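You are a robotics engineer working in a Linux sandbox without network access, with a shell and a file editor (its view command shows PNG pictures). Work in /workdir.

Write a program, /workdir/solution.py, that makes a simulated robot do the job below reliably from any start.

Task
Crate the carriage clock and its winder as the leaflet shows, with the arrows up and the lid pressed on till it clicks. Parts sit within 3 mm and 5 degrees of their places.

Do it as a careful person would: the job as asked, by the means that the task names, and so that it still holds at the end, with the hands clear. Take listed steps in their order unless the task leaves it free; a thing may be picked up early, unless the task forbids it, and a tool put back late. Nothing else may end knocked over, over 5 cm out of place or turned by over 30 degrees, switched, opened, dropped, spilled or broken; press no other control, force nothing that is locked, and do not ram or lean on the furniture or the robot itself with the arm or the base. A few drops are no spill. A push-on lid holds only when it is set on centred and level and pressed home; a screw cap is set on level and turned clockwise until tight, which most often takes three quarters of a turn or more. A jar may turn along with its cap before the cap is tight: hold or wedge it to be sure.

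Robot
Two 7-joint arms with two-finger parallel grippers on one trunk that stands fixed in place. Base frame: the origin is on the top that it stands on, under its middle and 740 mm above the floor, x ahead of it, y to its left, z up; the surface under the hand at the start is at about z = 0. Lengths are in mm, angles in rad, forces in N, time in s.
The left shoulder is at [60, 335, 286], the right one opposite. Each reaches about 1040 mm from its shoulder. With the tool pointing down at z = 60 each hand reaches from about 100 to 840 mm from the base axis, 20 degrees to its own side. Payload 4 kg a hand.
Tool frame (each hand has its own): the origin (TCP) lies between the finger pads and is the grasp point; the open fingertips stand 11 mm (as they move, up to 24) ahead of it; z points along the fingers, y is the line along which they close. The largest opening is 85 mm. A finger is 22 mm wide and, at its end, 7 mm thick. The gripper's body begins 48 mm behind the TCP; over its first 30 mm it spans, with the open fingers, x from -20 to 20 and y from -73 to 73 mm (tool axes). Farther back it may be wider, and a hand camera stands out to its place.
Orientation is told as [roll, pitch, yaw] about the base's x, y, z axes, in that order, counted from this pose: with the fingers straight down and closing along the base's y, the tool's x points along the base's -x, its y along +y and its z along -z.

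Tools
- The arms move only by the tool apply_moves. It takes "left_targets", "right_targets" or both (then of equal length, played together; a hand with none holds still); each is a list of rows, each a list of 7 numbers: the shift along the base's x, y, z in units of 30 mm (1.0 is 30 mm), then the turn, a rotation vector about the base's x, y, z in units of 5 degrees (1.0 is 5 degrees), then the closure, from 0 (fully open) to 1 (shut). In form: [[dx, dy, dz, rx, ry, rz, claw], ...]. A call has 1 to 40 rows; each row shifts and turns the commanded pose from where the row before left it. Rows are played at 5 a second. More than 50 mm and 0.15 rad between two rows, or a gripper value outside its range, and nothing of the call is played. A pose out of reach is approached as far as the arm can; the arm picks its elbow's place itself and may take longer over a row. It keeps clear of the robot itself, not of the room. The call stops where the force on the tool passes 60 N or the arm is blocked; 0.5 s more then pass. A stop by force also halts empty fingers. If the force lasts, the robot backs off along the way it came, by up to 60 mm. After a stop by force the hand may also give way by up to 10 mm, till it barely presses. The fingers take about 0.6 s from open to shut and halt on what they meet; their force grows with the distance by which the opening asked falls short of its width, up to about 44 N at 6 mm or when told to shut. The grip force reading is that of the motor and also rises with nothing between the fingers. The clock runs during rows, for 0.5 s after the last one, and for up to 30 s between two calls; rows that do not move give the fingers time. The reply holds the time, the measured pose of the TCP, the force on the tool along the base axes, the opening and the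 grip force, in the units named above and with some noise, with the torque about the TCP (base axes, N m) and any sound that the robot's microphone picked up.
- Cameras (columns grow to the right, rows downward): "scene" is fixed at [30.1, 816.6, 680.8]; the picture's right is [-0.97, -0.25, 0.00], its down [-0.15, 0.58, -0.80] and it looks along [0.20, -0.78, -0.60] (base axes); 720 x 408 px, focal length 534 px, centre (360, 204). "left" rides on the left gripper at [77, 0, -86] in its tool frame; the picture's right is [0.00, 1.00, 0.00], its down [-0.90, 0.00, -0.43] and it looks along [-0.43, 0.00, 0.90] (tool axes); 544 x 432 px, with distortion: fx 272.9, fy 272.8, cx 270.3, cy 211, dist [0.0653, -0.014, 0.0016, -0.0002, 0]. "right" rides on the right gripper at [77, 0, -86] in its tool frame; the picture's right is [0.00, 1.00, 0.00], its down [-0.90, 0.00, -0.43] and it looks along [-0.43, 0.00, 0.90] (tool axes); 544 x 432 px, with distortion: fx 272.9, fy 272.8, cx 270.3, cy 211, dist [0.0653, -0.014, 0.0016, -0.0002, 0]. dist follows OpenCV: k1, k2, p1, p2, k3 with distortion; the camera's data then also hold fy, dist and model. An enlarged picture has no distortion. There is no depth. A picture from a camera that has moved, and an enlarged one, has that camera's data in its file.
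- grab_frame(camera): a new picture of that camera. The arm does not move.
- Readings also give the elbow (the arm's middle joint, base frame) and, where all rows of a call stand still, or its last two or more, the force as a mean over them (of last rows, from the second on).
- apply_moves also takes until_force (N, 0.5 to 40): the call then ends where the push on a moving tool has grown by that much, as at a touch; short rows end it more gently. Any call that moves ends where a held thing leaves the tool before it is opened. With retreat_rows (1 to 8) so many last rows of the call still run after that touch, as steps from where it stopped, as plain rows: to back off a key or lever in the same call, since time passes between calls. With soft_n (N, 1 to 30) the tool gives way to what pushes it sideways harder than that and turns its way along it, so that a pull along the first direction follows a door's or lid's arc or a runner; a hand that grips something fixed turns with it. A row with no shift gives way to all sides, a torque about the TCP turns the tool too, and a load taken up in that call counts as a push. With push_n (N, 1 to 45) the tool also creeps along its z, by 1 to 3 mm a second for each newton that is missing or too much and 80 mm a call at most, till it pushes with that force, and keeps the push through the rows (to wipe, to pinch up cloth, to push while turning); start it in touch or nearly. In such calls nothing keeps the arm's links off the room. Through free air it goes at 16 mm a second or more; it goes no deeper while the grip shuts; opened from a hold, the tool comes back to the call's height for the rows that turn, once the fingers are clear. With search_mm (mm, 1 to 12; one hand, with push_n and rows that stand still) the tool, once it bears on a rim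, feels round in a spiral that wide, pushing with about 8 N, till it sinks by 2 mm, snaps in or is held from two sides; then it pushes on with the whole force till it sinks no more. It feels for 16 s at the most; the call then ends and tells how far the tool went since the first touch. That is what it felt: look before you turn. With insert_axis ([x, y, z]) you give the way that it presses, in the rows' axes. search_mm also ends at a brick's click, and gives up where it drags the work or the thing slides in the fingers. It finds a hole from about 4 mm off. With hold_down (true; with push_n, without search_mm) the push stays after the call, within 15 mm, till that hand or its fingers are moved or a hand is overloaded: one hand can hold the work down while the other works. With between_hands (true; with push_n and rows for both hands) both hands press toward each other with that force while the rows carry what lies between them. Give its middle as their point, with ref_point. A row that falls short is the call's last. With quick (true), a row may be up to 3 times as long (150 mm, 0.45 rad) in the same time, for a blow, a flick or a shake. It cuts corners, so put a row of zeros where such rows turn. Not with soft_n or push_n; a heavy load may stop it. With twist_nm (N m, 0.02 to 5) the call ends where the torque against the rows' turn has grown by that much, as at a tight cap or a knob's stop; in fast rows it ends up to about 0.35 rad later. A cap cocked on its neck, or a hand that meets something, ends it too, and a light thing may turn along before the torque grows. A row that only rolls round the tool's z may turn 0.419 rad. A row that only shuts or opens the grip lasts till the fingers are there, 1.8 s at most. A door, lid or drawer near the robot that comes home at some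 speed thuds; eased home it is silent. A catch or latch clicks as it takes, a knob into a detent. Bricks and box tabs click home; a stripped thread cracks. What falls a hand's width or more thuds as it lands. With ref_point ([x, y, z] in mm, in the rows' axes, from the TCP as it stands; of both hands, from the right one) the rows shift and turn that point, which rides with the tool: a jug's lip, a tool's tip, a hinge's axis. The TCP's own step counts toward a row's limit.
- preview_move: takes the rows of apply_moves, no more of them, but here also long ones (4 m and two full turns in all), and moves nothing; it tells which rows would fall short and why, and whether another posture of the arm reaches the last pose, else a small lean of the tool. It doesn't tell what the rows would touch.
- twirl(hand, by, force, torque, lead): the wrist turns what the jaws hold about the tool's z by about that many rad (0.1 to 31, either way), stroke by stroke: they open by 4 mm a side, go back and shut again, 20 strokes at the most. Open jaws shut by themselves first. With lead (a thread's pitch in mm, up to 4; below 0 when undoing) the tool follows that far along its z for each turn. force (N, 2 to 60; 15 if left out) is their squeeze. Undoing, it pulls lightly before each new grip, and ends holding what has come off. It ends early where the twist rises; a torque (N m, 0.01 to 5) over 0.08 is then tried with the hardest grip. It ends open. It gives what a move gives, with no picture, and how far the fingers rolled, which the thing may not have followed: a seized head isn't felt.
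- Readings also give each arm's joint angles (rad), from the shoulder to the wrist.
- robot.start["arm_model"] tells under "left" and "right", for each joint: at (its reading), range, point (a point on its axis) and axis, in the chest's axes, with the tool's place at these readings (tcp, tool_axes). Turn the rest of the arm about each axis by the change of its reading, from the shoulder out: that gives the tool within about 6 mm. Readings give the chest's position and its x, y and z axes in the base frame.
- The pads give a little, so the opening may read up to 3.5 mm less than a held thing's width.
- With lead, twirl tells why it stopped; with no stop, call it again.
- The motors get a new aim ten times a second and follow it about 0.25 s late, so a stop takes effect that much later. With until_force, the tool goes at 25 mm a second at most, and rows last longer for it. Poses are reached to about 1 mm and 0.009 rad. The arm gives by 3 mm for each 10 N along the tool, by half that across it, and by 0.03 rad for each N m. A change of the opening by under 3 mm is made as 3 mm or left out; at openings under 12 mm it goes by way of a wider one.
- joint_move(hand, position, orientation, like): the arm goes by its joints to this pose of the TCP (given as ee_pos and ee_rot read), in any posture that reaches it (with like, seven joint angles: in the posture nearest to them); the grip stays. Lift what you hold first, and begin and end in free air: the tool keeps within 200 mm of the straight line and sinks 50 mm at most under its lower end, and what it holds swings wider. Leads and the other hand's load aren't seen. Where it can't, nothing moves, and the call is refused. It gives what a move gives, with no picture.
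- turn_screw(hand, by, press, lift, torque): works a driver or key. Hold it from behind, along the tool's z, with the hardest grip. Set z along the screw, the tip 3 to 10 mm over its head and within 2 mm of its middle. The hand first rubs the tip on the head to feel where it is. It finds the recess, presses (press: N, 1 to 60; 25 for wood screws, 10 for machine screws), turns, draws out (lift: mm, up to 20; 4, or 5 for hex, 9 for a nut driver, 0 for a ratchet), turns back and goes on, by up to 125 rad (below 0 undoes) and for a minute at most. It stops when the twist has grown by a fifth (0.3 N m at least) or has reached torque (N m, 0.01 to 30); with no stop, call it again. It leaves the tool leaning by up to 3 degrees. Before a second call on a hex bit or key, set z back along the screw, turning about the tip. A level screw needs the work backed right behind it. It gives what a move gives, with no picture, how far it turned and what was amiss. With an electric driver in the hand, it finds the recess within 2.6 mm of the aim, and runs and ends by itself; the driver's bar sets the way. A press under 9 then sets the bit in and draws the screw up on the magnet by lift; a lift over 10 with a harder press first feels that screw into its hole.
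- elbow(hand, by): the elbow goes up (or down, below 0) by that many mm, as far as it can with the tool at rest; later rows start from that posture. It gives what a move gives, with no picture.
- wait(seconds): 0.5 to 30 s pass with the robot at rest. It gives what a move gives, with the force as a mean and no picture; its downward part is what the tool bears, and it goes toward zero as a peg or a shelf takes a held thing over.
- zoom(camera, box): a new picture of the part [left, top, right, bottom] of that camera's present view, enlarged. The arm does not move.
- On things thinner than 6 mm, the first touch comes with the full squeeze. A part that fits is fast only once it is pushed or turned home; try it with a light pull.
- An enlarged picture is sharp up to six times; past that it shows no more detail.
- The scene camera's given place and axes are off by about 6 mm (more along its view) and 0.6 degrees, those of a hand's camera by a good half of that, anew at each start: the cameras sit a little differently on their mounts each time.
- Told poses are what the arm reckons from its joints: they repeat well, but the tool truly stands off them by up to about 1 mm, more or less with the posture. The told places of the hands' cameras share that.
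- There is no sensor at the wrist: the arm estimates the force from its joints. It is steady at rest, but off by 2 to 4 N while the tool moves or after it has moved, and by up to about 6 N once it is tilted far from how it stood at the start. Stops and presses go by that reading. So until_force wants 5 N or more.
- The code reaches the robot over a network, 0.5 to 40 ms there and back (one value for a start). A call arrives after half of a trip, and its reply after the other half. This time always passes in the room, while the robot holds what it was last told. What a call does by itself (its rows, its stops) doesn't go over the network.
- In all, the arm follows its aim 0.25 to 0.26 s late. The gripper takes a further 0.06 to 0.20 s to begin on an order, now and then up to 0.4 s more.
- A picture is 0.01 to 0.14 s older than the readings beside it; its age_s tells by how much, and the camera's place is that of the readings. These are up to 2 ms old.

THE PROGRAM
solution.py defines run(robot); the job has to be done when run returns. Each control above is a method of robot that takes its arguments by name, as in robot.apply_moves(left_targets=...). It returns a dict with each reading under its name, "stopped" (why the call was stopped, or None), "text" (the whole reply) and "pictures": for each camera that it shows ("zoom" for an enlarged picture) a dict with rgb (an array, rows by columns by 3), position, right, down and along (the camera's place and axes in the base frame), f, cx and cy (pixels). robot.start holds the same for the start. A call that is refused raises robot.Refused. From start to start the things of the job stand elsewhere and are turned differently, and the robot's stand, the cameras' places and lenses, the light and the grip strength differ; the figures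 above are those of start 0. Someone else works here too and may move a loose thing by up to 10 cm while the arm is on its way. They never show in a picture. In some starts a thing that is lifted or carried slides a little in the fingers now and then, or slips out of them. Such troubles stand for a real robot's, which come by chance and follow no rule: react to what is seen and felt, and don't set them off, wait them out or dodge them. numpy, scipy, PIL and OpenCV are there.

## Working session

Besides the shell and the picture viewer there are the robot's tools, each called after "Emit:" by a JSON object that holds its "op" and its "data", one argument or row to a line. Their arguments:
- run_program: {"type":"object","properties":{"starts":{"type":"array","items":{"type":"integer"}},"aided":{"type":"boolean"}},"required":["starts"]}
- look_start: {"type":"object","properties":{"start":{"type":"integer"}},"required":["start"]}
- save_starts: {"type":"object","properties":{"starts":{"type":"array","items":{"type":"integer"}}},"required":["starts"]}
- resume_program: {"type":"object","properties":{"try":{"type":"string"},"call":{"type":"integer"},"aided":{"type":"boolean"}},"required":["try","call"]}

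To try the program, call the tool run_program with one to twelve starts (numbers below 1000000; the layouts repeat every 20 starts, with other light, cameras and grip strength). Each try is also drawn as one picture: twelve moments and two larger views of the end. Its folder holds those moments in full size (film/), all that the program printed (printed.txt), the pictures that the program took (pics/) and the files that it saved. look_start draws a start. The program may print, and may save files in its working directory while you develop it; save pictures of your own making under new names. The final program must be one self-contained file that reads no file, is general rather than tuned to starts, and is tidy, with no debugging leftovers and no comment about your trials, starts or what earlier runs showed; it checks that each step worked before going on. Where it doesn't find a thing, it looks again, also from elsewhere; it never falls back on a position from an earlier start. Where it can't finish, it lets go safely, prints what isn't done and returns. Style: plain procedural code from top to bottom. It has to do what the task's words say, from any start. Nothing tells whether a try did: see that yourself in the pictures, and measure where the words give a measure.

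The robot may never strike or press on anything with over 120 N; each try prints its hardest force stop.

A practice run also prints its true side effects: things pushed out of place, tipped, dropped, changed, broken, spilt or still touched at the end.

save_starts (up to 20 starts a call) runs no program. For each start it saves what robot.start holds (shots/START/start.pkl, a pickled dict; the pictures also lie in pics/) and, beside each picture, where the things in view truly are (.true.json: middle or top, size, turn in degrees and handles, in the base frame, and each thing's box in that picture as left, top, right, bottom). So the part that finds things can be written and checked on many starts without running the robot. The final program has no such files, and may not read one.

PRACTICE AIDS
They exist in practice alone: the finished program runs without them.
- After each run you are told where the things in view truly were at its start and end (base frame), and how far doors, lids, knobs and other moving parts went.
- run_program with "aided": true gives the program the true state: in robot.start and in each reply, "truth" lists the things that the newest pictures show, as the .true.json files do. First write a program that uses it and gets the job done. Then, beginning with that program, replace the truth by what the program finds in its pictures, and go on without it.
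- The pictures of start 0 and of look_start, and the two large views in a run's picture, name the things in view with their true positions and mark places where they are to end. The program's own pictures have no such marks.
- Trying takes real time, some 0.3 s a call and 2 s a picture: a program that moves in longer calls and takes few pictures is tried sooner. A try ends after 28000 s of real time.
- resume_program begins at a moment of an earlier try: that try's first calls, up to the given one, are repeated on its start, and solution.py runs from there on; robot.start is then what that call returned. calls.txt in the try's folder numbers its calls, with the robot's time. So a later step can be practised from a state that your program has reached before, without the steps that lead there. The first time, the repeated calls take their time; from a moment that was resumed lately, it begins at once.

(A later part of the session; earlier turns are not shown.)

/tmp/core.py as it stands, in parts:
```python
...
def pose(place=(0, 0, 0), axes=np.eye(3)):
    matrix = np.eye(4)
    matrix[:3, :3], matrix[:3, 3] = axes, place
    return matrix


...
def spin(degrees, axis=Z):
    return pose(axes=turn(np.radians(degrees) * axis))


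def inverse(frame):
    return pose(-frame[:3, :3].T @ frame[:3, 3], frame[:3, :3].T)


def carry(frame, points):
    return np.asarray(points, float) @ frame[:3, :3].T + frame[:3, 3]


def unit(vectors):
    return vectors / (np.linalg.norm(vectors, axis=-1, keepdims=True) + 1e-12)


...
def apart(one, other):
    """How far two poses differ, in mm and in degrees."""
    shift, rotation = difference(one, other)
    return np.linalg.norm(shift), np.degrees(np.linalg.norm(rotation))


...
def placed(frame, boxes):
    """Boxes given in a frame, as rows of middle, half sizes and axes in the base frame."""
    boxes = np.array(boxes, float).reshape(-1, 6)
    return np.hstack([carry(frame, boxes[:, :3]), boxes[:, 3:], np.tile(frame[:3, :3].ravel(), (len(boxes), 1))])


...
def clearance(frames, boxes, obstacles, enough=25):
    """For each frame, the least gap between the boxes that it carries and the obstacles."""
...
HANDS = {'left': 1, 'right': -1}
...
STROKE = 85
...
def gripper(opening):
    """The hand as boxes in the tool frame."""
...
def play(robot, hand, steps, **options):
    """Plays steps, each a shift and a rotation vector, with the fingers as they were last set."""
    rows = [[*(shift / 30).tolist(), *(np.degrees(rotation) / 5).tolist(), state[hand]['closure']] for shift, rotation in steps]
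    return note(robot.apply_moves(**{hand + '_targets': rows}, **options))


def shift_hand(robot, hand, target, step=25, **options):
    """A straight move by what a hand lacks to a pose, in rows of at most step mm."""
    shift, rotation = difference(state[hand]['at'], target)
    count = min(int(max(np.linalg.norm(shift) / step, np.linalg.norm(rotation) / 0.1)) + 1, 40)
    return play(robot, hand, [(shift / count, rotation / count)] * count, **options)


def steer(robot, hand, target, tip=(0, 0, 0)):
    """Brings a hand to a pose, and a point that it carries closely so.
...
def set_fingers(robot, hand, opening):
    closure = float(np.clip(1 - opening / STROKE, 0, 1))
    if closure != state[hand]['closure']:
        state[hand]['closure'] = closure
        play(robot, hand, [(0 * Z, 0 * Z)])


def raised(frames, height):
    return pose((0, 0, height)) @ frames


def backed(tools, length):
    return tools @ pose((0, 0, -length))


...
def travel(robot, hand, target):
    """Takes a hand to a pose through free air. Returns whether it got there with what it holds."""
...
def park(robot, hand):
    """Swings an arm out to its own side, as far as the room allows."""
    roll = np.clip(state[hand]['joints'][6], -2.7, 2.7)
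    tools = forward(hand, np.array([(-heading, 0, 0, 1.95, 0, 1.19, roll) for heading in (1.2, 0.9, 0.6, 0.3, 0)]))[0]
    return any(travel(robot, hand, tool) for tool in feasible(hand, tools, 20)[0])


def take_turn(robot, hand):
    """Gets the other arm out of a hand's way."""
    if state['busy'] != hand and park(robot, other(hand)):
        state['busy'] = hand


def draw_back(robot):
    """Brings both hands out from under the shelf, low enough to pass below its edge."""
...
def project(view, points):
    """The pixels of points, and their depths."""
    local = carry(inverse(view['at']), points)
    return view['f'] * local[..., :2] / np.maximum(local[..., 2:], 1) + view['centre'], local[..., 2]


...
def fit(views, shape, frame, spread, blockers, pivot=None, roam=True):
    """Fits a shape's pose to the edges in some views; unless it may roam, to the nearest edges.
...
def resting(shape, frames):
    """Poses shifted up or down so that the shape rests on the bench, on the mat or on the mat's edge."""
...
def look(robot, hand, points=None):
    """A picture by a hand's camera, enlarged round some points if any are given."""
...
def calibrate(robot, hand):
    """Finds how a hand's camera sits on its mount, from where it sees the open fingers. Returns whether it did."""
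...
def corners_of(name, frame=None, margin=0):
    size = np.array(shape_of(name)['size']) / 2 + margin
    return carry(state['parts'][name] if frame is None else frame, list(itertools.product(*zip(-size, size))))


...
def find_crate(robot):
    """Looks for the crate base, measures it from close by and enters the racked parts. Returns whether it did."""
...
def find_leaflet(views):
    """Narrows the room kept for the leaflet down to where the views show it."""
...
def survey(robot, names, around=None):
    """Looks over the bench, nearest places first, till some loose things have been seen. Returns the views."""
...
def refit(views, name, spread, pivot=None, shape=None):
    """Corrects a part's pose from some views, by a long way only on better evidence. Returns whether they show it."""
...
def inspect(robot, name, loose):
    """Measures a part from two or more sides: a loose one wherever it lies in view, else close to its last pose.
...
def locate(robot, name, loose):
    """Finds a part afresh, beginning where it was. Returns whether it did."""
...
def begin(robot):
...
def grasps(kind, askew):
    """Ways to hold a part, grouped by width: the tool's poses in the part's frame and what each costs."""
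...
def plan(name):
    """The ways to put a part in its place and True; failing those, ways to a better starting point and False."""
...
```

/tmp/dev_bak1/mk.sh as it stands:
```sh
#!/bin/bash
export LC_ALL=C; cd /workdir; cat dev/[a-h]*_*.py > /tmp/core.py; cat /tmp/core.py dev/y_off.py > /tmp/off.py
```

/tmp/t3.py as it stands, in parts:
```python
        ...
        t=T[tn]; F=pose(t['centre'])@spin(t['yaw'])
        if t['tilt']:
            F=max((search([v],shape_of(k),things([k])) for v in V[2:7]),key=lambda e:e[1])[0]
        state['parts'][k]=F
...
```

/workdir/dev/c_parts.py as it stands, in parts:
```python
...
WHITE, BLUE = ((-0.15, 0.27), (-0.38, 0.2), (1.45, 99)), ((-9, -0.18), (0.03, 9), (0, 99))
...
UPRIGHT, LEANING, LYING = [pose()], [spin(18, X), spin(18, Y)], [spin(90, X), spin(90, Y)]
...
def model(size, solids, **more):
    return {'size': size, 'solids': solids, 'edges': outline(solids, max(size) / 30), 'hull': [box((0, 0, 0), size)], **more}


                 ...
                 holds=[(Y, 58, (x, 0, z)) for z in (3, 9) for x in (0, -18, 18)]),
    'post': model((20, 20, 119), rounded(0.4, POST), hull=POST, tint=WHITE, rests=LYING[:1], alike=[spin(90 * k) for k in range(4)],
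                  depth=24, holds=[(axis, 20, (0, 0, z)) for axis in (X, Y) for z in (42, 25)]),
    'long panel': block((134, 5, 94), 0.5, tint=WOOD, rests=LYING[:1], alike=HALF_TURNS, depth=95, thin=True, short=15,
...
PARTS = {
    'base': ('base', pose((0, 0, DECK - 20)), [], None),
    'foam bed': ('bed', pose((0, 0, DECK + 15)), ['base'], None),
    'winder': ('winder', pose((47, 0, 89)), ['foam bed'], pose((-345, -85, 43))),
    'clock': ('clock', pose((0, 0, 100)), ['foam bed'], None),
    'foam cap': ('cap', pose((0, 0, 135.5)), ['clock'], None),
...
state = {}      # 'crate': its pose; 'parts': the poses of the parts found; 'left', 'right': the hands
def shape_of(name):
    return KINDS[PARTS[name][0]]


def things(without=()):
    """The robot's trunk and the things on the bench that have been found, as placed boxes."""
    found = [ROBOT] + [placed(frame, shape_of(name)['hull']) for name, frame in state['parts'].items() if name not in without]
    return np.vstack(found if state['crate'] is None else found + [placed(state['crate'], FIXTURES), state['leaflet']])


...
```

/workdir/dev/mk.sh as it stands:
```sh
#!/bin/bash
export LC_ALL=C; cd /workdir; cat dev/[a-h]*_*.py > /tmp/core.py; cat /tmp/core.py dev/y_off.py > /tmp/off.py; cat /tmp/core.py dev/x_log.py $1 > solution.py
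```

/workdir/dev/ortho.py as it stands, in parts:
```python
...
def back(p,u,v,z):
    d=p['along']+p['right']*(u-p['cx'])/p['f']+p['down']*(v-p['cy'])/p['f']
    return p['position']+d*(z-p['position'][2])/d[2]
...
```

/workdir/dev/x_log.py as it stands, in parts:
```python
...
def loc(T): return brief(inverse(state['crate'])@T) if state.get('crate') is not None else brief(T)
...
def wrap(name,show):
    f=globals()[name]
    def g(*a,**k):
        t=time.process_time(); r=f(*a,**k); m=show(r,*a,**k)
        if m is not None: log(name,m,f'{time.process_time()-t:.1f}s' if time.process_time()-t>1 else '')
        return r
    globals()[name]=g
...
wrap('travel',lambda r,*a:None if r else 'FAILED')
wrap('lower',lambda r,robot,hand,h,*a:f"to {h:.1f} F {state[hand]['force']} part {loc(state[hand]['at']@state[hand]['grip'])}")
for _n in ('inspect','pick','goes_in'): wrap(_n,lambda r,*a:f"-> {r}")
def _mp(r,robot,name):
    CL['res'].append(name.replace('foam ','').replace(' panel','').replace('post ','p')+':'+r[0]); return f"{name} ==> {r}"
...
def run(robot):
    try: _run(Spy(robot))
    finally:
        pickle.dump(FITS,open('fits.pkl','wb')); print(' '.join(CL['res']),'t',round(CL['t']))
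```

View /tmp/m1.png

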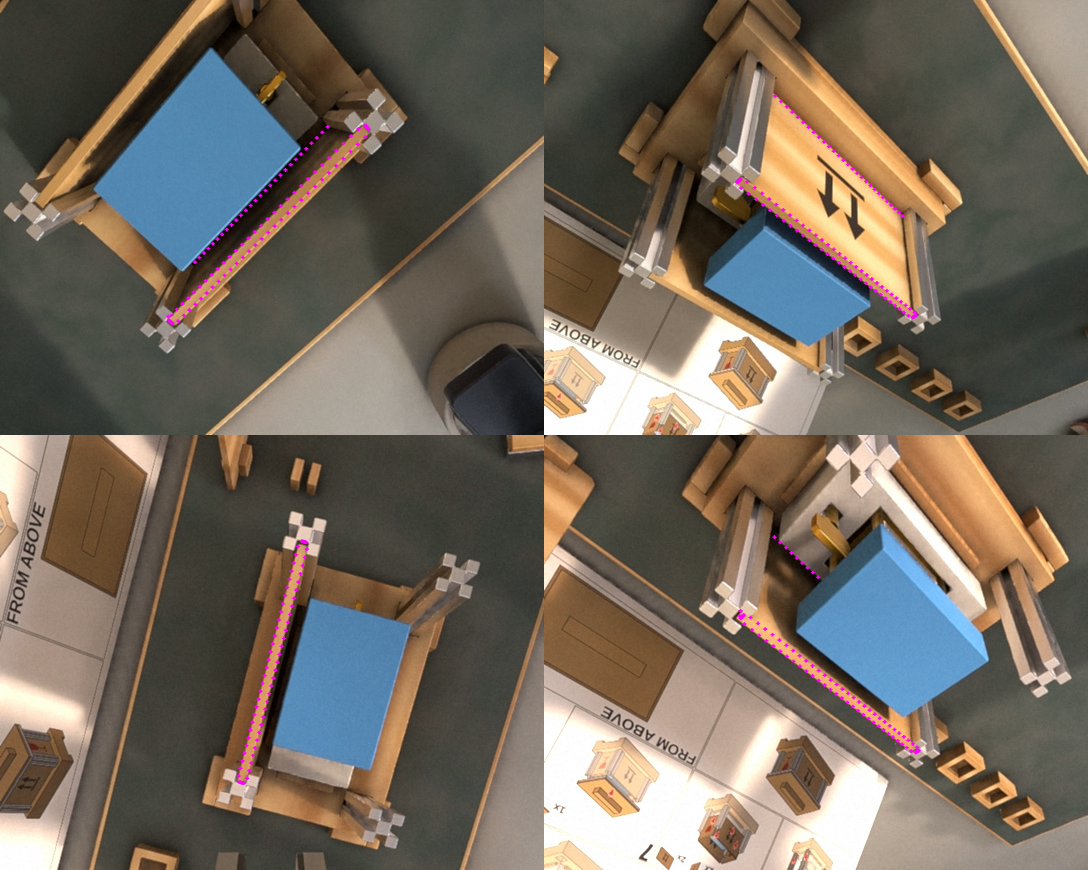

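```bash
cd /workdir; cat > dev/h_work.py <<'E'


# ---------------------------------------------------------------- taking and placing

PROBES = [(r * np.cos(a), r * np.sin(a), 0) for r, count in ((0.6, 4), (1.2, 8)) for a in np.arange(count) * 2 * np.pi / count]
ATTEMPTS = 8
STILL = (0 * Z, 0 * Z)


def see_part(robot, hand, name):
    """Corrects the pose of a part that lies before a hand. Returns whether it is seen there."""
    return refit([look(robot, hand, corners_of(name, margin=20))], name, (2, 2, 1, 1, 1, 2.5))


def see_site(robot, hand, name):
    """The crate's frame as the parts that a part goes into show it to this hand; None if they don't."""
    _, place, mates, _ = PARTS[name]
    shape = {key: np.array([(*carry(PARTS[mate][1], row[:3]), *row[3:]) for mate in mates for row in shape_of(mate)[key]])
             for key in ('solids', 'edges')}
    mouth = raised(state['crate'] @ place, shape_of(name)['depth'])
    around = corners_of(name, mouth, 12)[::2] + 12 * Z
    views = [look(robot, hand, points) for points in (np.vstack([corners_of(mate) for mate in mates]), around[:2], around[2:])]
    frame, support, _ = fit(views, dict(shape, size=(60, 60, 60)), state['crate'], (2, 2, 0.7, 0.25, 0.25, 1),
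                            things(mates), pose(around.mean(0)))
    return frame if support > 0.6 else None


def see_load(robot, hand):
    """Measures how a part sits in the fingers, and notes if it has left them. Returns whether it is seen there."""
    arm, name = state[hand], state[hand]['load']
    if name is None:
        return False
    shape, spread = shape_of(name), (1.5, 0.7, 2.5, 1, 2, 1)
    if 'soft' not in shape and arm['opening'] < STROKE * (1 - arm['closure']) + 1.5:
        arm['load'] = None
        return False
    views = [look(robot, hand, corners_of(name, margin=10))]
    if 'thin' in shape:     # it is seen edge on, and its lower corner shows only from close by
        ends, spread = corners_of(name)[::2], (2, 0.2, 3.5, 0.2, 2.5, 0.2)
        views.append(look(robot, hand, ends[np.argsort(project(views[0], ends)[0][:, 1])[:2]]))
    if 'soft' in shape:
        squash = 1 - np.abs(arm['grip'][1, :3]).round() * (arm['width'] - arm['opening']) / shape['size']
        shape = shape | model(shape['size'], np.array(shape['solids']) * (*squash, *squash, 1))
    seen = refit(views, name, spread, arm['at'], shape)
    arm['grip'] = inverse(arm['at']) @ state['parts'][name]
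    if 'soft' in shape and not seen:    # foam gives way to the fingers, so only the camera can tell
        arm['load'] = None
    return seen


def squeeze(robot, hand, name):
    """Shuts the fingers on a part, lightly if it is of foam."""
    arm, frame = state[hand], state['parts'][name]
    set_fingers(robot, hand, max(arm['width'] - (4.5 if 'soft' in shape_of(name) else 10), 0))
    arm.update(load=name, grip=inverse(arm['at']) @ frame)


def let_go(robot, hand):
    """Opens the fingers a little and draws them back."""
    arm = state[hand]
    arm['load'] = None
    set_fingers(robot, hand, min(arm['width'] + 8, STROKE))
    shift_hand(robot, hand, backed(arm['at'], 45), step=12)


def lower(robot, hand, height, step, force):
    """Lowers what is held till its middle is at a height or it meets something."""
    arm = state[hand]
    shift_hand(robot, hand, raised(arm['at'], height - state['parts'][arm['load']][2, 3]), step=step, until_force=force)


def pick(robot, name, hand, grasp, width):
    """Takes a part that lies before the open fingers and lifts it. Returns whether it is held."""
    arm, tool = state[hand], state['parts'][name] @ grasp
    arm['width'] = width
    steer(robot, hand, backed(tool, 32))
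    if (not see_part(robot, hand, name) or apart(tool, state['parts'][name] @ grasp)[0] > 3
            or shift_hand(robot, hand, tool, step=4, until_force=12)['stopped']):
        shift_hand(robot, hand, backed(tool, 55))
        return False
    rest = state['parts'][name]
    squeeze(robot, hand, name)
    arm['grip'][1] = inverse(grasp)[1]      # the pads centre it and turn it their way
    arm['grip'][:3, :3] = inverse(grasp)[:3, :3]
    if abs(arm['opening'] - width) < 7:
        shift_hand(robot, hand, raised(tool, 45), step=8)
        if see_load(robot, hand):
            return True
        if arm['load']:
            lower(robot, hand, rest[2, 3], 4, 8)
    let_go(robot, hand)
    state['parts'][name] = rest
    return False


def bring(robot, hand, frame):
    """Carries what is held to a pose. Returns whether it is there and seen in the fingers."""
    arm = state[hand]
    for _ in range(3):
        there = arm['load'] and travel(robot, hand, frame @ inverse(arm['grip']))
        if see_load(robot, hand) and there:
            return True
    return False


def set_down(robot, hand, goal):
    """Sets what is held down on a spot, if it is still held, and lets go."""
    arm = state[hand]
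    if bring(robot, hand, raised(goal, 35)):
        steer(robot, hand, raised(goal, 24) @ inverse(arm['grip']))
    if arm['load']:
        lower(robot, hand, goal[2, 3] + 6, 4, 8)
        lower(robot, hand, goal[2, 3] - 2, 1, 8)
    let_go(robot, hand)


def sinks_to(robot, hand, goal, height, slack):
    """Lowers what is held to a height over its place. Returns whether it is seen there, not caught or tipped."""
    name = state[hand]['load']
    lower(robot, hand, goal[2, 3] + height, 1, 8)
    return see_load(robot, hand) and (corners_of(name) - corners_of(name, goal))[::2, 2].max() < height + slack


def slides_in(robot, hand, goal):
    """Lowers what is held into its place in stages. Returns whether it went in."""
    name = state[hand]['load']
    depth, short = shape_of(name)['depth'], shape_of(name).get('short', 0)
    if not all(sinks_to(robot, hand, goal, depth - way, 0.5 + way / 4 + depth / 30) for way in (6, 12) if way <= depth):
        return False
    if depth > 12:
        lower(robot, hand, goal[2, 3] + short, 3, 14)
    return state['parts'][name][2, 3] < goal[2, 3] + short + 4 + depth / 20


def drops_on(robot, hand, goal):
    """Loosens the fingers round the cap, which is too narrow while it is squeezed. Returns whether it drops home."""
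    arm, name = state[hand], state[hand]['load']
    lower(robot, hand, goal[2, 3] + shape_of(name)['depth'] - 1.5, 1, 8)
    arm['load'], above = None, state['parts'][name]
    set_fingers(robot, hand, arm['width'] + 4)
    play(robot, hand, [STILL])
    view, state['parts'][name] = look(robot, hand, corners_of(name, margin=20)), goal
    if refit([view], name, (1, 1, 1, 1, 1, 1)) and state['parts'][name][2, 3] < goal[2, 3] + 2.5:
        return True
    state['parts'][name] = above
    refit([view], name, (1, 1, 2.5, 4, 3, 1))
    squeeze(robot, hand, name)
    return False


def clicks_home(robot, hand, goal):
    """Sets the lid on and presses it down. Returns whether it was heard to catch or withstands a light pull."""
    arm = state[hand]
    if not sinks_to(robot, hand, goal, 2, 3.5):
        return False
    free = arm['force'][2]
    for force in (25, 42):
        text = play(robot, hand, [STILL] * 10, push_n=force)['text']
        if any('heard' in line and ('snap' in line or 'click' in line) for line in text.splitlines()):
            return True
    play(robot, hand, [(Z, 0 * Z)] * 4)
    for _ in range(20):
        if arm['force'][2] < free - 5 or state['parts'][arm['load']][2, 3] > goal[2, 3] + 7:
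            break
        play(robot, hand, [(1.5 * Z, 0 * Z)])
    fast = arm['force'][2] < free - 5
    if fast:
        lower(robot, hand, goal[2, 3] - 3, 1, 15)
    return fast


def insert(robot, hand, place):
    """Lines what is held up with its place and puts it in, feeling round if it catches. Returns whether it is in."""
    arm, name = state[hand], state[hand]['load']
    depth, foot = shape_of(name)['depth'], -Z * shape_of(name)['size'][2] / 2
    goes_in = {'foam cap': drops_on, 'lid': clicks_home}.get(name, slides_in)
    offset = bias = np.zeros(3)
    for probe in PROBES:
        goal = pose(offset) @ place
        steer(robot, hand, raised(goal, depth + 3 + depth / 20) @ inverse(arm['grip']), carry(arm['grip'], foot))
        if goes_in(robot, hand, goal):
            return True
        lean = state['parts'][name][:3, 2] * (1, 1, 0)      # it tips away from an edge that it has caught on
        if np.linalg.norm(lean) * shape_of(name)['size'][0] > 2.5:
            offset = bias = bias + 0.6 * unit(lean)
        else:
            offset = bias + place[:3, :3] @ probe
        shift_hand(robot, hand, raised(arm['at'], max(goal[2, 3] + depth + 12 - state['parts'][name][2, 3], 12)), step=8)
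        if not see_load(robot, hand):
            break
    return False


def pressed_down(robot, hand, name, place):
    """Presses on a panel's top edge with the shut fingertips. Returns whether they find it at its seat."""
    arm, top = state[hand], placed(place, shape_of(name)['hull'])
    set_fingers(robot, hand, 0)
    for force in (8, 20):
        gap = clearance(arm['at'][None], gripper(0), top, 100)[0]
        touched = shift_hand(robot, hand, raised(arm['at'], -gap - 3 - force / 2), step=2, until_force=force)['stopped']
        gap = clearance(arm['at'][None], gripper(0), top, 100)[0]
        if gap < 2.5:
            break
    shift_hand(robot, hand, raised(arm['at'], 25))
    return bool(touched) and -4 < gap < 2.5


def in_place(name, site):
    """Whether a part sits where the leaflet wants it."""
    goals = site @ PARTS[name][1] @ np.array(shape_of(name)['alike'])
    shift = state['parts'][name][:3, 3] - goals[0, :3, 3]
    return np.linalg.norm(shift) < 3 and shift[2] < 2 and min(apart(goal, state['parts'][name])[1] for goal in goals) < 4.5


def check(robot, hand, name, site, place):
    """Checks a part that has just been let go in its place. Returns 'placed', 'again' or 'lost'."""
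    state['parts'][name] = place
    if 'thin' in shape_of(name):
        return 'placed' if pressed_down(robot, hand, name, place) else 'lost'
    if see_part(robot, hand, name) and in_place(name, site) or name == 'lid':
        return 'placed'
    if not inspect(robot, name, loose=False):
        return 'lost'
    return 'placed' if in_place(name, site) else 'again'


def move_part(robot, name, skip):
    """One attempt at taking a part to its place or to a better starting point, leaving out some of the best grasps.

    Returns 'placed', 'again' (its pose is known), 'lost' (it has to be looked for) or 'stuck'.
    """
    options, final = plan(name)
    here = state['parts'][name]
    for hand, grasp, width, opening, goal in (options[skip:] + options[:skip])[:24:3]:
        take_turn(robot, hand)
        set_fingers(robot, hand, opening)
        hover = raised(goal, shape_of(name)['depth'] + 18)
        site = see_site(robot, hand, name) if final and travel(robot, hand, hover @ grasp) else None
        if (site is not None or not final) and travel(robot, hand, backed(here @ grasp, 55)):
            break
    else:
        return 'stuck'
    if not see_part(robot, hand, name):
        return 'lost'
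    if max(apart(here, state['parts'][name])) > 6:
        return 'again'
    here = state['parts'][name]
    if not pick(robot, name, hand, grasp, width):
        return 'lost'
    if final:
        place = site @ inverse(state['crate']) @ goal
        if bring(robot, hand, hover) and insert(robot, hand, place):
            let_go(robot, hand)
            return check(robot, hand, name, site, place)
    set_down(robot, hand, here if final else goal)
    return 'lost'


def install(robot, name):
    """Puts a part in its place. Returns whether it is there."""
    loose = PARTS[name][3] is None
    outcome = 'lost' if loose else 'again'
    for attempt in range(ATTEMPTS):
        if outcome in ('lost', 'stuck') and not locate(robot, name, loose):
            return False
        outcome = move_part(robot, name, skip=max(attempt - 2, 0))
        if outcome == 'placed':
            return True
    return False


def run(robot):
    begin(robot)
    draw_back(robot)
    for hand in HANDS:
        calibrate(robot, hand)
    todo = list(PARTS)[1:]
    if find_crate(robot):
        find_leaflet(survey(robot, [name for name in todo if name not in state['parts']]))
        while todo and install(robot, todo[0]):
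            todo.pop(0)
    for hand in HANDS:
        park(robot, hand)
    print('Not done, not in place: ' + ', '.join(todo) if todo else 'The clock is crated and the lid is on.')
E
python - <<'E'
p='/workdir/dev/x_log.py'; s=open(p).read()
s=s.replace("('inspect','pick','goes_in')","('inspect','pick','slides_in','drops_on','clicks_home','pressed_down')").replace("lambda r,*a:f\"-> {r}\"","lambda r,*a,**k:f\"-> {r}\"").replace("def _mp(r,robot,name):","def _mp(r,robot,name,skip):")
s=s.replace("wrap('lower',lambda r,robot,hand,h,*a:f\"to {h:.1f} F {state[hand]['force']} part {loc(state[hand]['at']@state[hand]['grip'])}\")","wrap('lower',lambda r,robot,hand,h,*a:f\"to {h:.1f} F {state[hand]['force']} o {state[hand]['opening']} part {loc(state[hand]['at']@state[hand]['grip']).round(1)}\")")
s=s.replace("print(' '.join(CL['res']),'t',round(CL['t']))","print(' '.join(CL['res']),'t',round(CL['t']),'pics',CL['v'],'cpu',round(time.process_time()))")
open(p,'w').write(s)
p='/workdir/dev/c_parts.py'; s=open(p).read()
s=s.replace("tint=WHITE, rests=LYING[:1], alike=[spin(90 * k) for k in range(4)],\n                  depth=24,","tint=WHITE, rests=LYING[:1] + UPRIGHT,\n                  alike=[spin(90 * k) for k in range(4)], depth=24,\n                 ")
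open(p,'w').write(s)
E
bash dev/mk.sh; grep -n "'post': model" -A3 dev/c_parts.py; time python /tmp/t3.py 0,1,2,3,4,5,6,7,8,9,10,11,12,13,14,15,16,17,18,19 | grep -v leaflet | cut -c1-330
```

```text
107:    'post': model((20, 20, 119), rounded(0.4, POST), hull=POST, tint=WHITE, rests=LYING[:1] + UPRIGHT,
108-                  alike=[spin(90 * k) for k in range(4)], depth=24,
109-                  holds=[(axis, 20, (0, 0, z)) for axis in (X, Y) for z in (42, 25)]),
110-    'long panel': block((134, 5, 94), 0.5, tint=WOOD, rests=LYING[:1], alike=HALF_TURNS, depth=95, thin=True, short=15,
0 winder: l w24 o46.0 30/30  0.0sTraceback (most recent call last):
  File "/tmp/t3.py", line 11, in <module>
    F=max((search([v],shape_of(k),things([k])) for v in V[2:7]),key=lambda e:e[1])[0]
                                                        ~^^^^^
TypeError: 'NoneType' object is not subscriptable

real	0m1.471s
user	0m1.397s
sys	0m0.175s
```

```bash
cd /workdir; python - <<'E'
s=open('/tmp/t3.py').read()
s=s.replace("        if t['tilt']:\n","        if t['tilt'] and not V: F=resting(shape_of(k),(F@spin(t['tilt'],X))[None])[0]\n        elif t['tilt']:\n")
open('/tmp/t3.py','w').write(s)
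E
time python /tmp/t3.py 0,1,2,3,4,5,6,7,8,9,10,11,12,13,14,15,16,17,18,19 | grep -v leaflet | sed 's/  */ /g; s/ 0\.[0-9]s//g; s/\[ /[/; s/\. / /g'| cut -c1-330
```

```text
0 winder: l w24 o46.0 30/30
1 foam cap: l w58 o80.0 10/0 | lid: r w22 o44.0 30/30
2 winder: l w24 o46.0 15/15
3 winder: l w24 o46.0 15/15 | clock: l w72 o85.0 0/0 spot [180 -20 34 90 0 -45.] 1.9s | clock: r w62 o76.0 45/45 spot [-180 0 50 0 0 180.] 2.0s | foam cap: r w58 o80.0 13/0
4 winder: l w24 o46.0 15/15
5 winder: l w24 o46.0 30/30 | clock: r w62 o70.0 45/45 spot [-180 0 50 0 0 180.] | foam cap: r w58 o80.0 10/0
6 winder: l w24 o46.0 15/15 | clock: l w62 o84.0 0/0 spot [180 -20 34 90 0 90.] 1.7s | clock: l w62 o70.0 45/45 spot [-380 0 50 0 0 90.] 1.8s | foam cap: l w58 o80.0 16/0
7 foam bed: r w27 o49.0 15/15 | foam cap: r w58 o80.0 20/19
8 winder: l w24 o46.0 15/15 | foam cap: r w58 o80.0 20/15
9 winder: l w24 o46.0 15/15
10 foam cap: r w58 o66.0 0/0
11 clock: l w40 o62.0 19/0 | foam cap: r w58 o80.0 15/0
12 
13 foam cap: r w58 o80.0 17/0
14 clock: l w72 o85.0 15/15 spot [-180 0 34 90 0 45.] 1.7s | clock: l w62 o70.0 45/45 spot [180 -40 50 0 0 180.] 1.8s
15 foam cap: r w58 o80.0 10/0
16 
17 winder: l w24 o46.0 15/15 | foam cap: l w58 o80.0 35/30
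18 clock: l w62 o84.0 0/0 spot [180 -40 34 90 0 90.] 1.8s | clock: l w62 o84.0 45/45 spot [180 -40 50 0 0 45.] 2.0s
19 winder: l w24 o46.0 30/30 | clock: l w40 o62.0 18/0 | foam cap: r w58 o80.0 11/0
real	0m18.840s
user	0m18.998s
sys	0m0.078s
```

```bash
cd /workdir; cat > /tmp/short.py <<'E'

_install=install
def install(robot,name):
    return _install(robot,name) if name in ('foam bed','winder','clock','foam cap') else True
E
bash dev/mk.sh /tmp/short.py
```

```text
(no output)
```

Emit:
{"op": "run_program", "data": {
  "starts": [43,47,46,51],
  "aided": true
}}

```text
start 43: the program ran to its end; ended at 285 s after 137 calls; force stops 0; side effects: none; picture: runs/031_start43/film.png
truly, at the start (base frame, mm): foam bed middle [340.0, 240.0, 29.0], turned -90.0 degrees; carriage clock middle [551.0, 387.0, 20.0], turned -100.0 degrees; clock winder middle [250.0, 375.0, 43.0], turned -90.0 degrees; foam cap middle [164.0, 136.0, 22.0], turned -169.0 degrees; corner post middle [435.0, 200.0, 78.0], turned -90.0 degrees; corner post middle [435.0, 265.0, 78.0], turned -90.0 degrees; corner post middle [435.0, 330.0, 78.0], turned -90.0 degrees; corner post middle [435.0, 395.0, 78.0], turned -90.0 degrees; long panel middle [450.0, -180.0, 61.0], turned -90.0 degrees; short panel middle [450.0, -325.0, 61.0], turned -90.0 degrees; long panel middle [395.0, -180.0, 61.0], turned -90.0 degrees; short panel middle [395.0, -325.0, 61.0], turned -90.0 degrees; crate lid middle [278.0, -278.0, 31.0], turned 165.0 degrees; crate base middle [335.0, 30.0, 37.0], turned -90.0 degrees; crate leaflet middle [616.0, -52.0, 133.0], turned -90.0 degrees; crate job board middle [335.0, 30.0, 15.0], turned -90.0 degrees
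truly, at the end (base frame, mm): foam bed middle [335.0, 30.0, 69.0], turned -89.0 degrees; carriage clock middle [551.0, 387.0, 20.0], turned -100.0 degrees; clock winder middle [336.0, -17.0, 89.0], turned -90.0 degrees; foam cap middle [163.0, 136.0, 22.0], turned -169.0 degrees; corner post middle [435.0, 200.0, 78.0], turned -90.0 degrees; corner post middle [435.0, 265.0, 78.0], turned -90.0 degrees; corner post middle [435.0, 330.0, 78.0], turned -90.0 degrees; corner post middle [435.0, 395.0, 78.0], turned -90.0 degrees; long panel middle [450.0, -180.0, 61.0], turned -90.0 degrees; short panel middle [450.0, -325.0, 61.0], turned -90.0 degrees; long panel middle [395.0, -180.0, 61.0], turned -90.0 degrees; short panel middle [395.0, -325.0, 61.0], turned -90.0 degrees; crate lid middle [278.0, -278.0, 31.0], turned 165.0 degrees; orange t-shirt middle [321.0, -570.0, 32.0], its own corners (two of the hem, then the upper outer ends) [[236.0, -585.0, 2.0], [313.0, -567.0, 1.0], [369.0, -669.0, 1.0], [264.0, -497.0, 1.0]], the middle of its top edge [411.0, -598.0, 2.0], 20% lying open; towel middle [322.0, 686.0, 21.0], its own corners [[286.0, 659.0, 3.0], [371.0, 581.0, 3.0], [350.0, 843.0, 5.0], [188.0, 687.0, 4.0]], 30% lying open
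Not done, not in place: clock, foam cap, post 1, post 2, post 3, post 4, far panel, near panel, left panel, right panel, lid
bed:p winder:p t 285 pics 45 cpu 76

start 47: the program ran to its end; ended at 324 s after 235 calls; force stops 0; side effects: none; picture: runs/031_start47/film.png
truly, at the start (base frame, mm): foam bed middle [369.0, 201.0, 29.0], turned -77.0 degrees; carriage clock middle [311.0, 323.0, 50.0], turned -17.0 degrees; clock winder middle [250.0, 325.0, 43.0], turned -90.0 degrees; foam cap middle [172.0, 28.0, 23.0], turned -90.0 degrees; corner post middle [435.0, 150.0, 78.0], turned -90.0 degrees; corner post middle [435.0, 215.0, 78.0], turned -90.0 degrees; corner post middle [435.0, 280.0, 78.0], turned -90.0 degrees; corner post middle [435.0, 345.0, 78.0], turned -90.0 degrees; long panel middle [450.0, -230.0, 61.0], turned -90.0 degrees; short panel middle [450.0, -375.0, 61.0], turned -90.0 degrees; long panel middle [395.0, -230.0, 61.0], turned -90.0 degrees; short panel middle [395.0, -375.0, 61.0], turned -90.0 degrees; crate lid middle [239.0, -342.0, 31.0], turned 115.0 degrees; crate leaflet middle [611.0, -15.0, 133.0], turned -90.0 degrees; crate base middle [335.0, -20.0, 37.0], turned -90.0 degrees; crate job board middle [335.0, -20.0, 15.0], turned -90.0 degrees
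truly, at the end (base frame, mm): foam bed middle [334.0, -20.0, 69.0], turned -90.0 degrees; carriage clock middle [335.0, -20.0, 100.0], turned -90.0 degrees; foam cap middle [335.0, -20.0, 135.0], turned -90.0 degrees; corner post middle [435.0, 150.0, 78.0], turned -90.0 degrees; corner post middle [435.0, 215.0, 78.0], turned -90.0 degrees; corner post middle [435.0, 280.0, 78.0], turned -90.0 degrees; corner post middle [435.0, 345.0, 78.0], turned -90.0 degrees; long panel middle [450.0, -230.0, 61.0], turned -90.0 degrees; short panel middle [450.0, -375.0, 61.0], turned -90.0 degrees; long panel middle [395.0, -230.0, 61.0], turned -90.0 degrees; short panel middle [395.0, -375.0, 61.0], turned -90.0 degrees; crate lid middle [239.0, -342.0, 31.0], turned 115.0 degrees; orange t-shirt middle [321.0, -620.0, 32.0], its own corners (two of the hem, then the upper outer ends) [[236.0, -635.0, 2.0], [313.0, -617.0, 1.0], [369.0, -719.0, 1.0], [264.0, -547.0, 1.0]], the middle of its top edge [411.0, -648.0, 2.0], 20% lying open; towel middle [322.0, 636.0, 21.0], its own corners [[286.0, 609.0, 3.0], [371.0, 531.0, 3.0], [350.0, 793.0, 5.0], [188.0, 637.0, 4.0]], 30% lying open
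The clock is crated and the lid is on.
bed:l bed:l bed:l bed:p winder:p clock:p cap:p t 324 pics 75 cpu 21

start 46: the program ran to its end; ended at 800 s after 436 calls; force stops 0; side effects: none; picture: runs/031_start46/film.png
truly, at the start (base frame, mm): foam bed middle [305.0, 332.0, 29.0], turned -88.0 degrees; carriage clock middle [255.0, 629.0, 20.0], turned -155.0 degrees; clock winder middle [200.0, 475.0, 43.0], turned -90.0 degrees; foam cap middle [109.0, 111.0, 20.0], turned 85.0 degrees; corner post middle [385.0, 300.0, 78.0], turned -90.0 degrees; corner post middle [385.0, 365.0, 78.0], turned -90.0 degrees; corner post middle [385.0, 430.0, 78.0], turned -90.0 degrees; corner post middle [385.0, 495.0, 78.0], turned -90.0 degrees; long panel middle [400.0, -80.0, 61.0], turned -90.0 degrees; short panel middle [400.0, -225.0, 61.0], turned -90.0 degrees; long panel middle [345.0, -80.0, 61.0], turned -90.0 degrees; short panel middle [345.0, -225.0, 61.0], turned -90.0 degrees; crate lid middle [141.0, -185.0, 31.0], turned -165.0 degrees; crate base middle [285.0, 130.0, 37.0], turned -90.0 degrees; crate leaflet middle [556.0, 143.0, 133.0], turned -91.0 degrees; crate job board middle [285.0, 130.0, 15.0], turned -90.0 degrees
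truly, at the end (base frame, mm): foam bed middle [286.0, 131.0, 69.0], turned -90.0 degrees; carriage clock middle [286.0, 131.0, 100.0], turned -89.0 degrees; clock winder middle [286.0, 84.0, 89.0], turned -90.0 degrees; foam cap middle [286.0, 132.0, 135.0], turned 91.0 degrees; corner post middle [385.0, 300.0, 78.0], turned -90.0 degrees; corner post middle [385.0, 365.0, 78.0], turned -90.0 degrees; corner post middle [385.0, 430.0, 78.0], turned -90.0 degrees; corner post middle [385.0, 495.0, 78.0], turned -90.0 degrees; long panel middle [400.0, -80.0, 61.0], turned -90.0 degrees; short panel middle [400.0, -225.0, 61.0], turned -90.0 degrees; long panel middle [345.0, -80.0, 61.0], turned -90.0 degrees; short panel middle [345.0, -225.0, 61.0], turned -90.0 degrees; crate lid middle [141.0, -185.0, 31.0], turned -165.0 degrees; orange t-shirt middle [271.0, -471.0, 32.0], its own corners (two of the hem, then the upper outer ends) [[186.0, -485.0, 2.0], [263.0, -467.0, 1.0], [319.0, -569.0, 1.0], [214.0, -397.0, 1.0]], the middle of its top edge [361.0, -499.0, 2.0], 20% lying open; towel middle [273.0, 786.0, 21.0], its own corners [[236.0, 759.0, 3.0], [322.0, 681.0, 3.0], [301.0, 942.0, 5.0], [138.0, 787.0, 4.0]], 30% lying open
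The clock is crated and the lid is on.
bed:l bed:l bed:a bed:p winder:p clock:l clock:l clock:l clock:l clock:l clock:p cap:p t 800 pics 140 cpu 169

start 51: the program ran to its end; ended at 435 s after 314 calls; force stops 0; side effects: none; picture: runs/031_start51/film.png
truly, at the start (base frame, mm): foam bed middle [474.0, 111.0, 29.0], turned -93.0 degrees; carriage clock middle [372.0, 599.0, 44.0], turned -110.0 degrees; clock winder middle [250.0, 475.0, 43.0], turned -90.0 degrees; foam cap middle [172.0, 246.0, 24.0], turned 14.0 degrees; corner post middle [435.0, 300.0, 78.0], turned -90.0 degrees; corner post middle [435.0, 365.0, 78.0], turned -90.0 degrees; corner post middle [435.0, 430.0, 78.0], turned -90.0 degrees; corner post middle [435.0, 495.0, 78.0], turned -90.0 degrees; long panel middle [450.0, -80.0, 61.0], turned -90.0 degrees; short panel middle [450.0, -225.0, 61.0], turned -90.0 degrees; long panel middle [395.0, -80.0, 61.0], turned -90.0 degrees; short panel middle [395.0, -225.0, 61.0], turned -90.0 degrees; crate lid middle [245.0, -223.0, 31.0], turned 141.0 degrees; towel middle [322.0, 786.0, 21.0], its own corners [[286.0, 759.0, 3.0], [371.0, 681.0, 3.0], [350.0, 943.0, 5.0], [188.0, 787.0, 4.0]], 30% lying open; crate leaflet middle [615.0, 130.0, 133.0], turned -90.0 degrees; crate base middle [335.0, 130.0, 37.0], turned -90.0 degrees
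truly, at the end (base frame, mm): foam bed middle [334.0, 130.0, 69.0], turned -90.0 degrees; carriage clock middle [334.0, 129.0, 100.0], turned -90.0 degrees; clock winder middle [335.0, 83.0, 89.0], turned -90.0 degrees; foam cap middle [334.0, 128.0, 135.0], turned -90.0 degrees; corner post middle [435.0, 300.0, 78.0], turned -90.0 degrees; corner post middle [435.0, 365.0, 78.0], turned -90.0 degrees; corner post middle [435.0, 430.0, 78.0], turned -90.0 degrees; corner post middle [435.0, 495.0, 78.0], turned -90.0 degrees; long panel middle [450.0, -80.0, 61.0], turned -90.0 degrees; short panel middle [450.0, -225.0, 61.0], turned -90.0 degrees; long panel middle [395.0, -80.0, 61.0], turned -90.0 degrees; short panel middle [395.0, -225.0, 61.0], turned -90.0 degrees; crate lid middle [245.0, -223.0, 31.0], turned 141.0 degrees; orange t-shirt middle [321.0, -470.0, 32.0], its own corners (two of the hem, then the upper outer ends) [[236.0, -485.0, 2.0], [313.0, -467.0, 1.0], [369.0, -569.0, 1.0], [264.0, -397.0, 1.0]], the middle of its top edge [411.0, -498.0, 2.0], 20% lying open; towel middle [322.0, 786.0, 21.0], its own corners [[286.0, 759.0, 3.0], [371.0, 681.0, 3.0], [350.0, 943.0, 5.0], [188.0, 787.0, 4.0]], 30% lying open
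The clock is crated and the lid is on.
bed:l bed:l bed:l bed:l bed:l bed:a bed:p winder:p clock:p cap:p t 436 pics 105 cpu 30
```

```bash
cd /workdir; for s in 47 46 51; do echo == $s; dev/lg 031_start$s "plan foam bed" 200 | sed -n '1,/plan winder/p' | grep -v "see_site\|inspect ->\|search\|see_part" | cut -c1-150 | head -28; done
```

```text
== 47
[23 47] plan foam bed n 4 final True left w 27 o 49.0 slant 15/15 goal [0 0 69 0 0 0.] 
[40 67] refit #6 see_load v[15] UNSEEN sup [0.22, 0.3, 0.39, 0.28] n 157 d [0 0.] [-220.7 34.9 73.3 0.4 -0.2 12.9] 
[42 70] pick -> False 
[42 70] move_part foam bed ==> lost 
[47 80] fit #10 right_way_round v[16, 17] sup 1.00 n 208 d [0.2 0.1] [-219.39 35.78 29.1 -0.28 0.13 11.34] 
[47 80] plan foam bed n 6 final True right w 27 o 35.0 slant 0/0 goal [0 0 69 0 0 0.] 
[65 105] apply r [-263.1 27.1 96.7] F [0.8, -1.1, -1.6] o 22.4 STOP ['stopped in row 6 (right hand): the held thing left the tool; the commanded pose 
[66 105] refit #14 see_load v[23] UNSEEN sup [0.18, 0.25, 0.41, 0.5] n 151 d [0 0.] [-218.8 36.5 72.8 0.7 0.5 11.4] 
[68 108] pick -> False 
[68 108] move_part foam bed ==> lost 
[73 116] fit #18 right_way_round v[24, 25] sup 1.00 n 234 d [0.09 0.04] [-222.22 36.88 28.82 0.06 -0.31 11.53] 
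[73 116] plan foam bed n 4 final True right w 27 o 49.0 slant 15/15 goal [0 0 69 0 0 0.] 
[90 138] apply r [-177.6 42.3 97.2] F [0.2, -1.5, -1.6] o 22.8 STOP ['stopped in row 6 (right hand): the held thing left the tool; the commanded pose 
[91 138] refit #22 see_load v[31] UNSEEN sup [0.26, 0.33, 0.46, 0.58] n 139 d [0 0.] [-222.9 36.9 73.7 0.4 0 11.3] 
[93 140] pick -> False 
[93 140] move_part foam bed ==> lost 
[97 149] fit #26 right_way_round v[32, 33] sup 1.00 n 260 d [0.19 0.1] [-219.68 37.06 28.8 -0.03 -0.24 10.19] 
[97 149] plan foam bed n 6 final True right w 27 o 35.0 slant 0/0 goal [0 0 69 0 0 0.] 
[115 170] refit #30 see_load v[39] sup [0.72, 0.71, 0.71, 0.66] n 137 d [0.7 0.4] [-220.3 37.6 74.4 1 -0.2 10.] 
[115 170] pick -> True 
[117 173] refit #34 see_load v[40] sup [0.69, 0.69, 0.64, 0.71] n 138 d [0.2 0.1] [0 -0.2 93 -0.1 0.1 0.2] 
[123 181] lower to 68.9 F [0 -0.8 0.4] o 23.1 part [-0.3 0.4 69 0.4 0.4 -0.2] 
[124 181] refit #40 see_load v[41] sup [0.7, 0.79, 0.9] n 104 d [8.7 3.9] [2 6.7 63.5 1.9 -2.6 -2.4] 
[124 181] slides_in -> True 
[127 184] move_part foam bed ==> placed 1.1s
[127 184] plan winder n 16 final True right w 24 o 46.0 slant 0/0 goal [47 0 89 0 0 0.] 
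== 46
[22 48] plan foam bed n 9 final True right w 27 o 49.0 slant 0/0 goal [0 0 69 0 0 0.] 
[40 74] apply r [-156.5 21.5 59.2] F [0.9, -0.4, 1.7] o 24.9 STOP ['stopped in row 1 (right hand): the held thing left the tool; the commanded pose is
[41 74] refit #8 see_load v[15] sup [0.7, 0.69, 0.93] n 150 d [9.2 1.4] [-201.3 23.2 27.3 -0.3 -0.7 1.8] 
[41 74] pick -> True 
[42 76] joint r [-134.6 23.1 85.] F [0.3, -1.1, 5.0] o 22.0 STOP ['stopped (right hand): the held thing left the tool; the commanded pose is now the m
[42 76] travel FAILED 
[43 76] refit #9 see_load v[16] UNSEEN sup [0.25, 0.36, 0.36, 0.5] n 151 d [0 0.] [-179.7 25.1 53.5 -0.2 -0.2 1.5] 
[45 78] move_part foam bed ==> lost 
[49 86] fit #13 right_way_round v[17, 18] sup 1.00 n 234 d [0.26 0.13] [-192.29 20.17 29.82 -0.09 -0.22 2.14] 
[49 86] plan foam bed n 7 final True right w 27 o 49.0 slant 0/0 goal [0 0 69 0 0 0.] 
[65 106] apply r [-147.1 22.2 58.5] F [0.1, -1.2, -0.3] o 24.0 STOP ['stopped in row 1 (right hand): the held thing left the tool; the commanded pose 
[66 106] refit #20 see_load v[24] sup [0.72, 0.71, 0.83, 0.86] n 150 d [10.6 0.9] [-191.5 26 26.3 -0.1 -0.4 1.8] 
[66 106] pick -> True 
[67 108] joint r [-141.4 22.4 67.6] F [0.6, -0.6, 3.5] o 22.9 STOP ['stopped (right hand): the held thing left the tool; the commanded pose is now the
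[67 108] travel FAILED 
[68 108] refit #23 see_load v[25] sup [0.15, 0.43, 0.97] n 160 d [9.1 1.1] [-189.2 20.4 29.3 0.4 0.5 2.6] 
[71 111] refit #24 see_load v[26] UNSEEN sup [0.12, 0.41, 0.4, 0.4] n 160 d [0 0.] [0.3 0.3 92.8 -0 -0.2 -0.1] 
[73 114] move_part foam bed ==> lost 
[87 145] fit #28 right_way_round v[31, 32] sup 1.00 n 208 d [0.28 0.1] [-191.3 20.91 29.39 -0.19 0.38 2.16] 
[87 145] plan foam bed n 12 final True right w 27 o 49.0 slant 0/0 goal [0 0 69 0 0 0.] 
[104 176] apply r [-145.9 22.8 53.] F [-0.2, -2.5, 2.2] o 24.9 STOP ['stopped in row 1 (right hand): the held thing left the tool; the commanded pose 
[106 178] refit #32 see_load v[38] sup [0.7, 0.7, 0.7, 0.66] n 146 d [1.1 0.6] [-191 21.5 75 0.3 0.6 2.3] 
[106 178] pick -> True 
[109 182] refit #38 see_load v[39] sup [0.69, 0.68, 0.74, 0.72] n 148 d [13.7 4.4] [1.8 5.4 80.2 -4.4 -0.7 -0.3] 
[115 190] lower to 69.2 F [1.9 -1 0.8] o 22.4 part [0.8 -0.1 69.9 -0.1 -0.4 0.2] 
[116 190] refit #41 see_load v[40] sup [0.67, 0.89, 0.9] n 116 d [2.4 3.6] [1.1 2.2 69.1 3.4 -0.8 0.5] 
[116 190] slides_in -> False 
[118 191] refit #43 see_load v[41] sup [0.74, 0.74, 0.71, 0.72] n 145 d [0.1 0.2] [0.2 2.4 87.8 3.6 -0.8 0.6] 
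== 51
[25 43] plan foam bed n 55 final True right w 27 o 49.0 slant 0/0 goal [0 0 69 0 0 0.] 
[39 59] apply r [-27.2 142.4 77.] F [-2.1, -1.9, -0.3] o 22.4 STOP ['stopped in row 4 (right hand): the held thing left the tool; the commanded pose i
[40 59] refit #6 see_load v[17] UNSEEN sup [0.27, 0.42, 0.49, 0.57] n 150 d [0 0.] [18.1 140.5 53 1.1 0.2 -2.7] 
[42 62] pick -> False 
[42 62] move_part foam bed ==> lost 
[46 69] fit #10 right_way_round v[18, 19] sup 1.00 n 234 d [0.29 0.12] [17.83 139.03 29.54 0.23 -0.13 -3.36] 
[46 69] plan foam bed n 51 final True right w 27 o 49.0 slant 0/0 goal [0 0 69 0 0 0.] 
[57 80] pick -> False 
[57 80] move_part foam bed ==> lost 
[61 87] fit #17 right_way_round v[25, 26] sup 0.85 n 286 d [0.22 0.12] [-67.96 106.63 28.82 0.3 -0.06 -2.32] 
[61 87] plan foam bed n 10 final True right w 27 o 49.0 slant 0/0 goal [0 0 69 0 0 0.] 
[77 106] refit #23 see_load v[32] UNSEEN sup [0.65, 0.65, 0.65, 0.7] n 140 d [0 0.] [-68.9 107 75.7 -0.1 0.2 -2.3] 
[79 109] pick -> False 
[79 109] move_part foam bed ==> lost 
[83 116] fit #27 right_way_round v[33, 34] sup 1.00 n 234 d [0.15 0.08] [-66.1 106.18 28.62 -0.02 -0.35 -2.59] 
[83 116] plan foam bed n 8 final True right w 27 o 49.0 slant 0/0 goal [0 0 69 0 0 0.] 
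[99 136] apply r [-21 104.9 83.5] F [-0.6, 0.0, 0.1] o 21.9 STOP ['stopped in row 5 (right hand): the held thing left the tool; the commanded pose is 
[100 136] refit #34 see_load v[40] sup [0.35, 0.34, 0.41, 1.0] n 165 d [30.6 0.3] [-62.8 106.4 29.7 -0.2 0.1 -2.8] 
[100 136] pick -> True 
[103 139] refit #35 see_load v[41] UNSEEN sup [0.18, 0.37, 0.39, 0.33] n 161 d [0 0.] [0.2 -0.7 92.7 0.1 -0.1 -0.1] 
[105 142] move_part foam bed ==> lost 
[109 153] fit #39 right_way_round v[42, 43] sup 1.00 n 312 d [0.39 0.18] [-64.28 105.87 29.08 -0.55 -0.12 -2.91] 
[109 153] plan foam bed n 10 final True right w 27 o 49.0 slant 1/0 goal [0 0 69 0 0 0.] 
[128 182] apply l [-18.2 105.5 92.1] F [-1.0, -0.5, -0.7] o 22.4 STOP ['stopped in row 6 (left hand): the held thing left the tool; the commanded pose
[129 182] refit #43 see_load v[49] UNSEEN sup [0.22, 0.45, 0.56, 0.45] n 149 d [0 0.] [-63.6 106.8 68.3 -0.4 -0.2 -2.8] 
[131 184] pick -> False 
[131 184] move_part foam bed ==> lost 
[135 195] fit #47 right_way_round v[50, 51] sup 1.00 n 234 d [0.32 0.17] [-62.05 105.81 27.69 0.07 -0.05 -2.83] 
```

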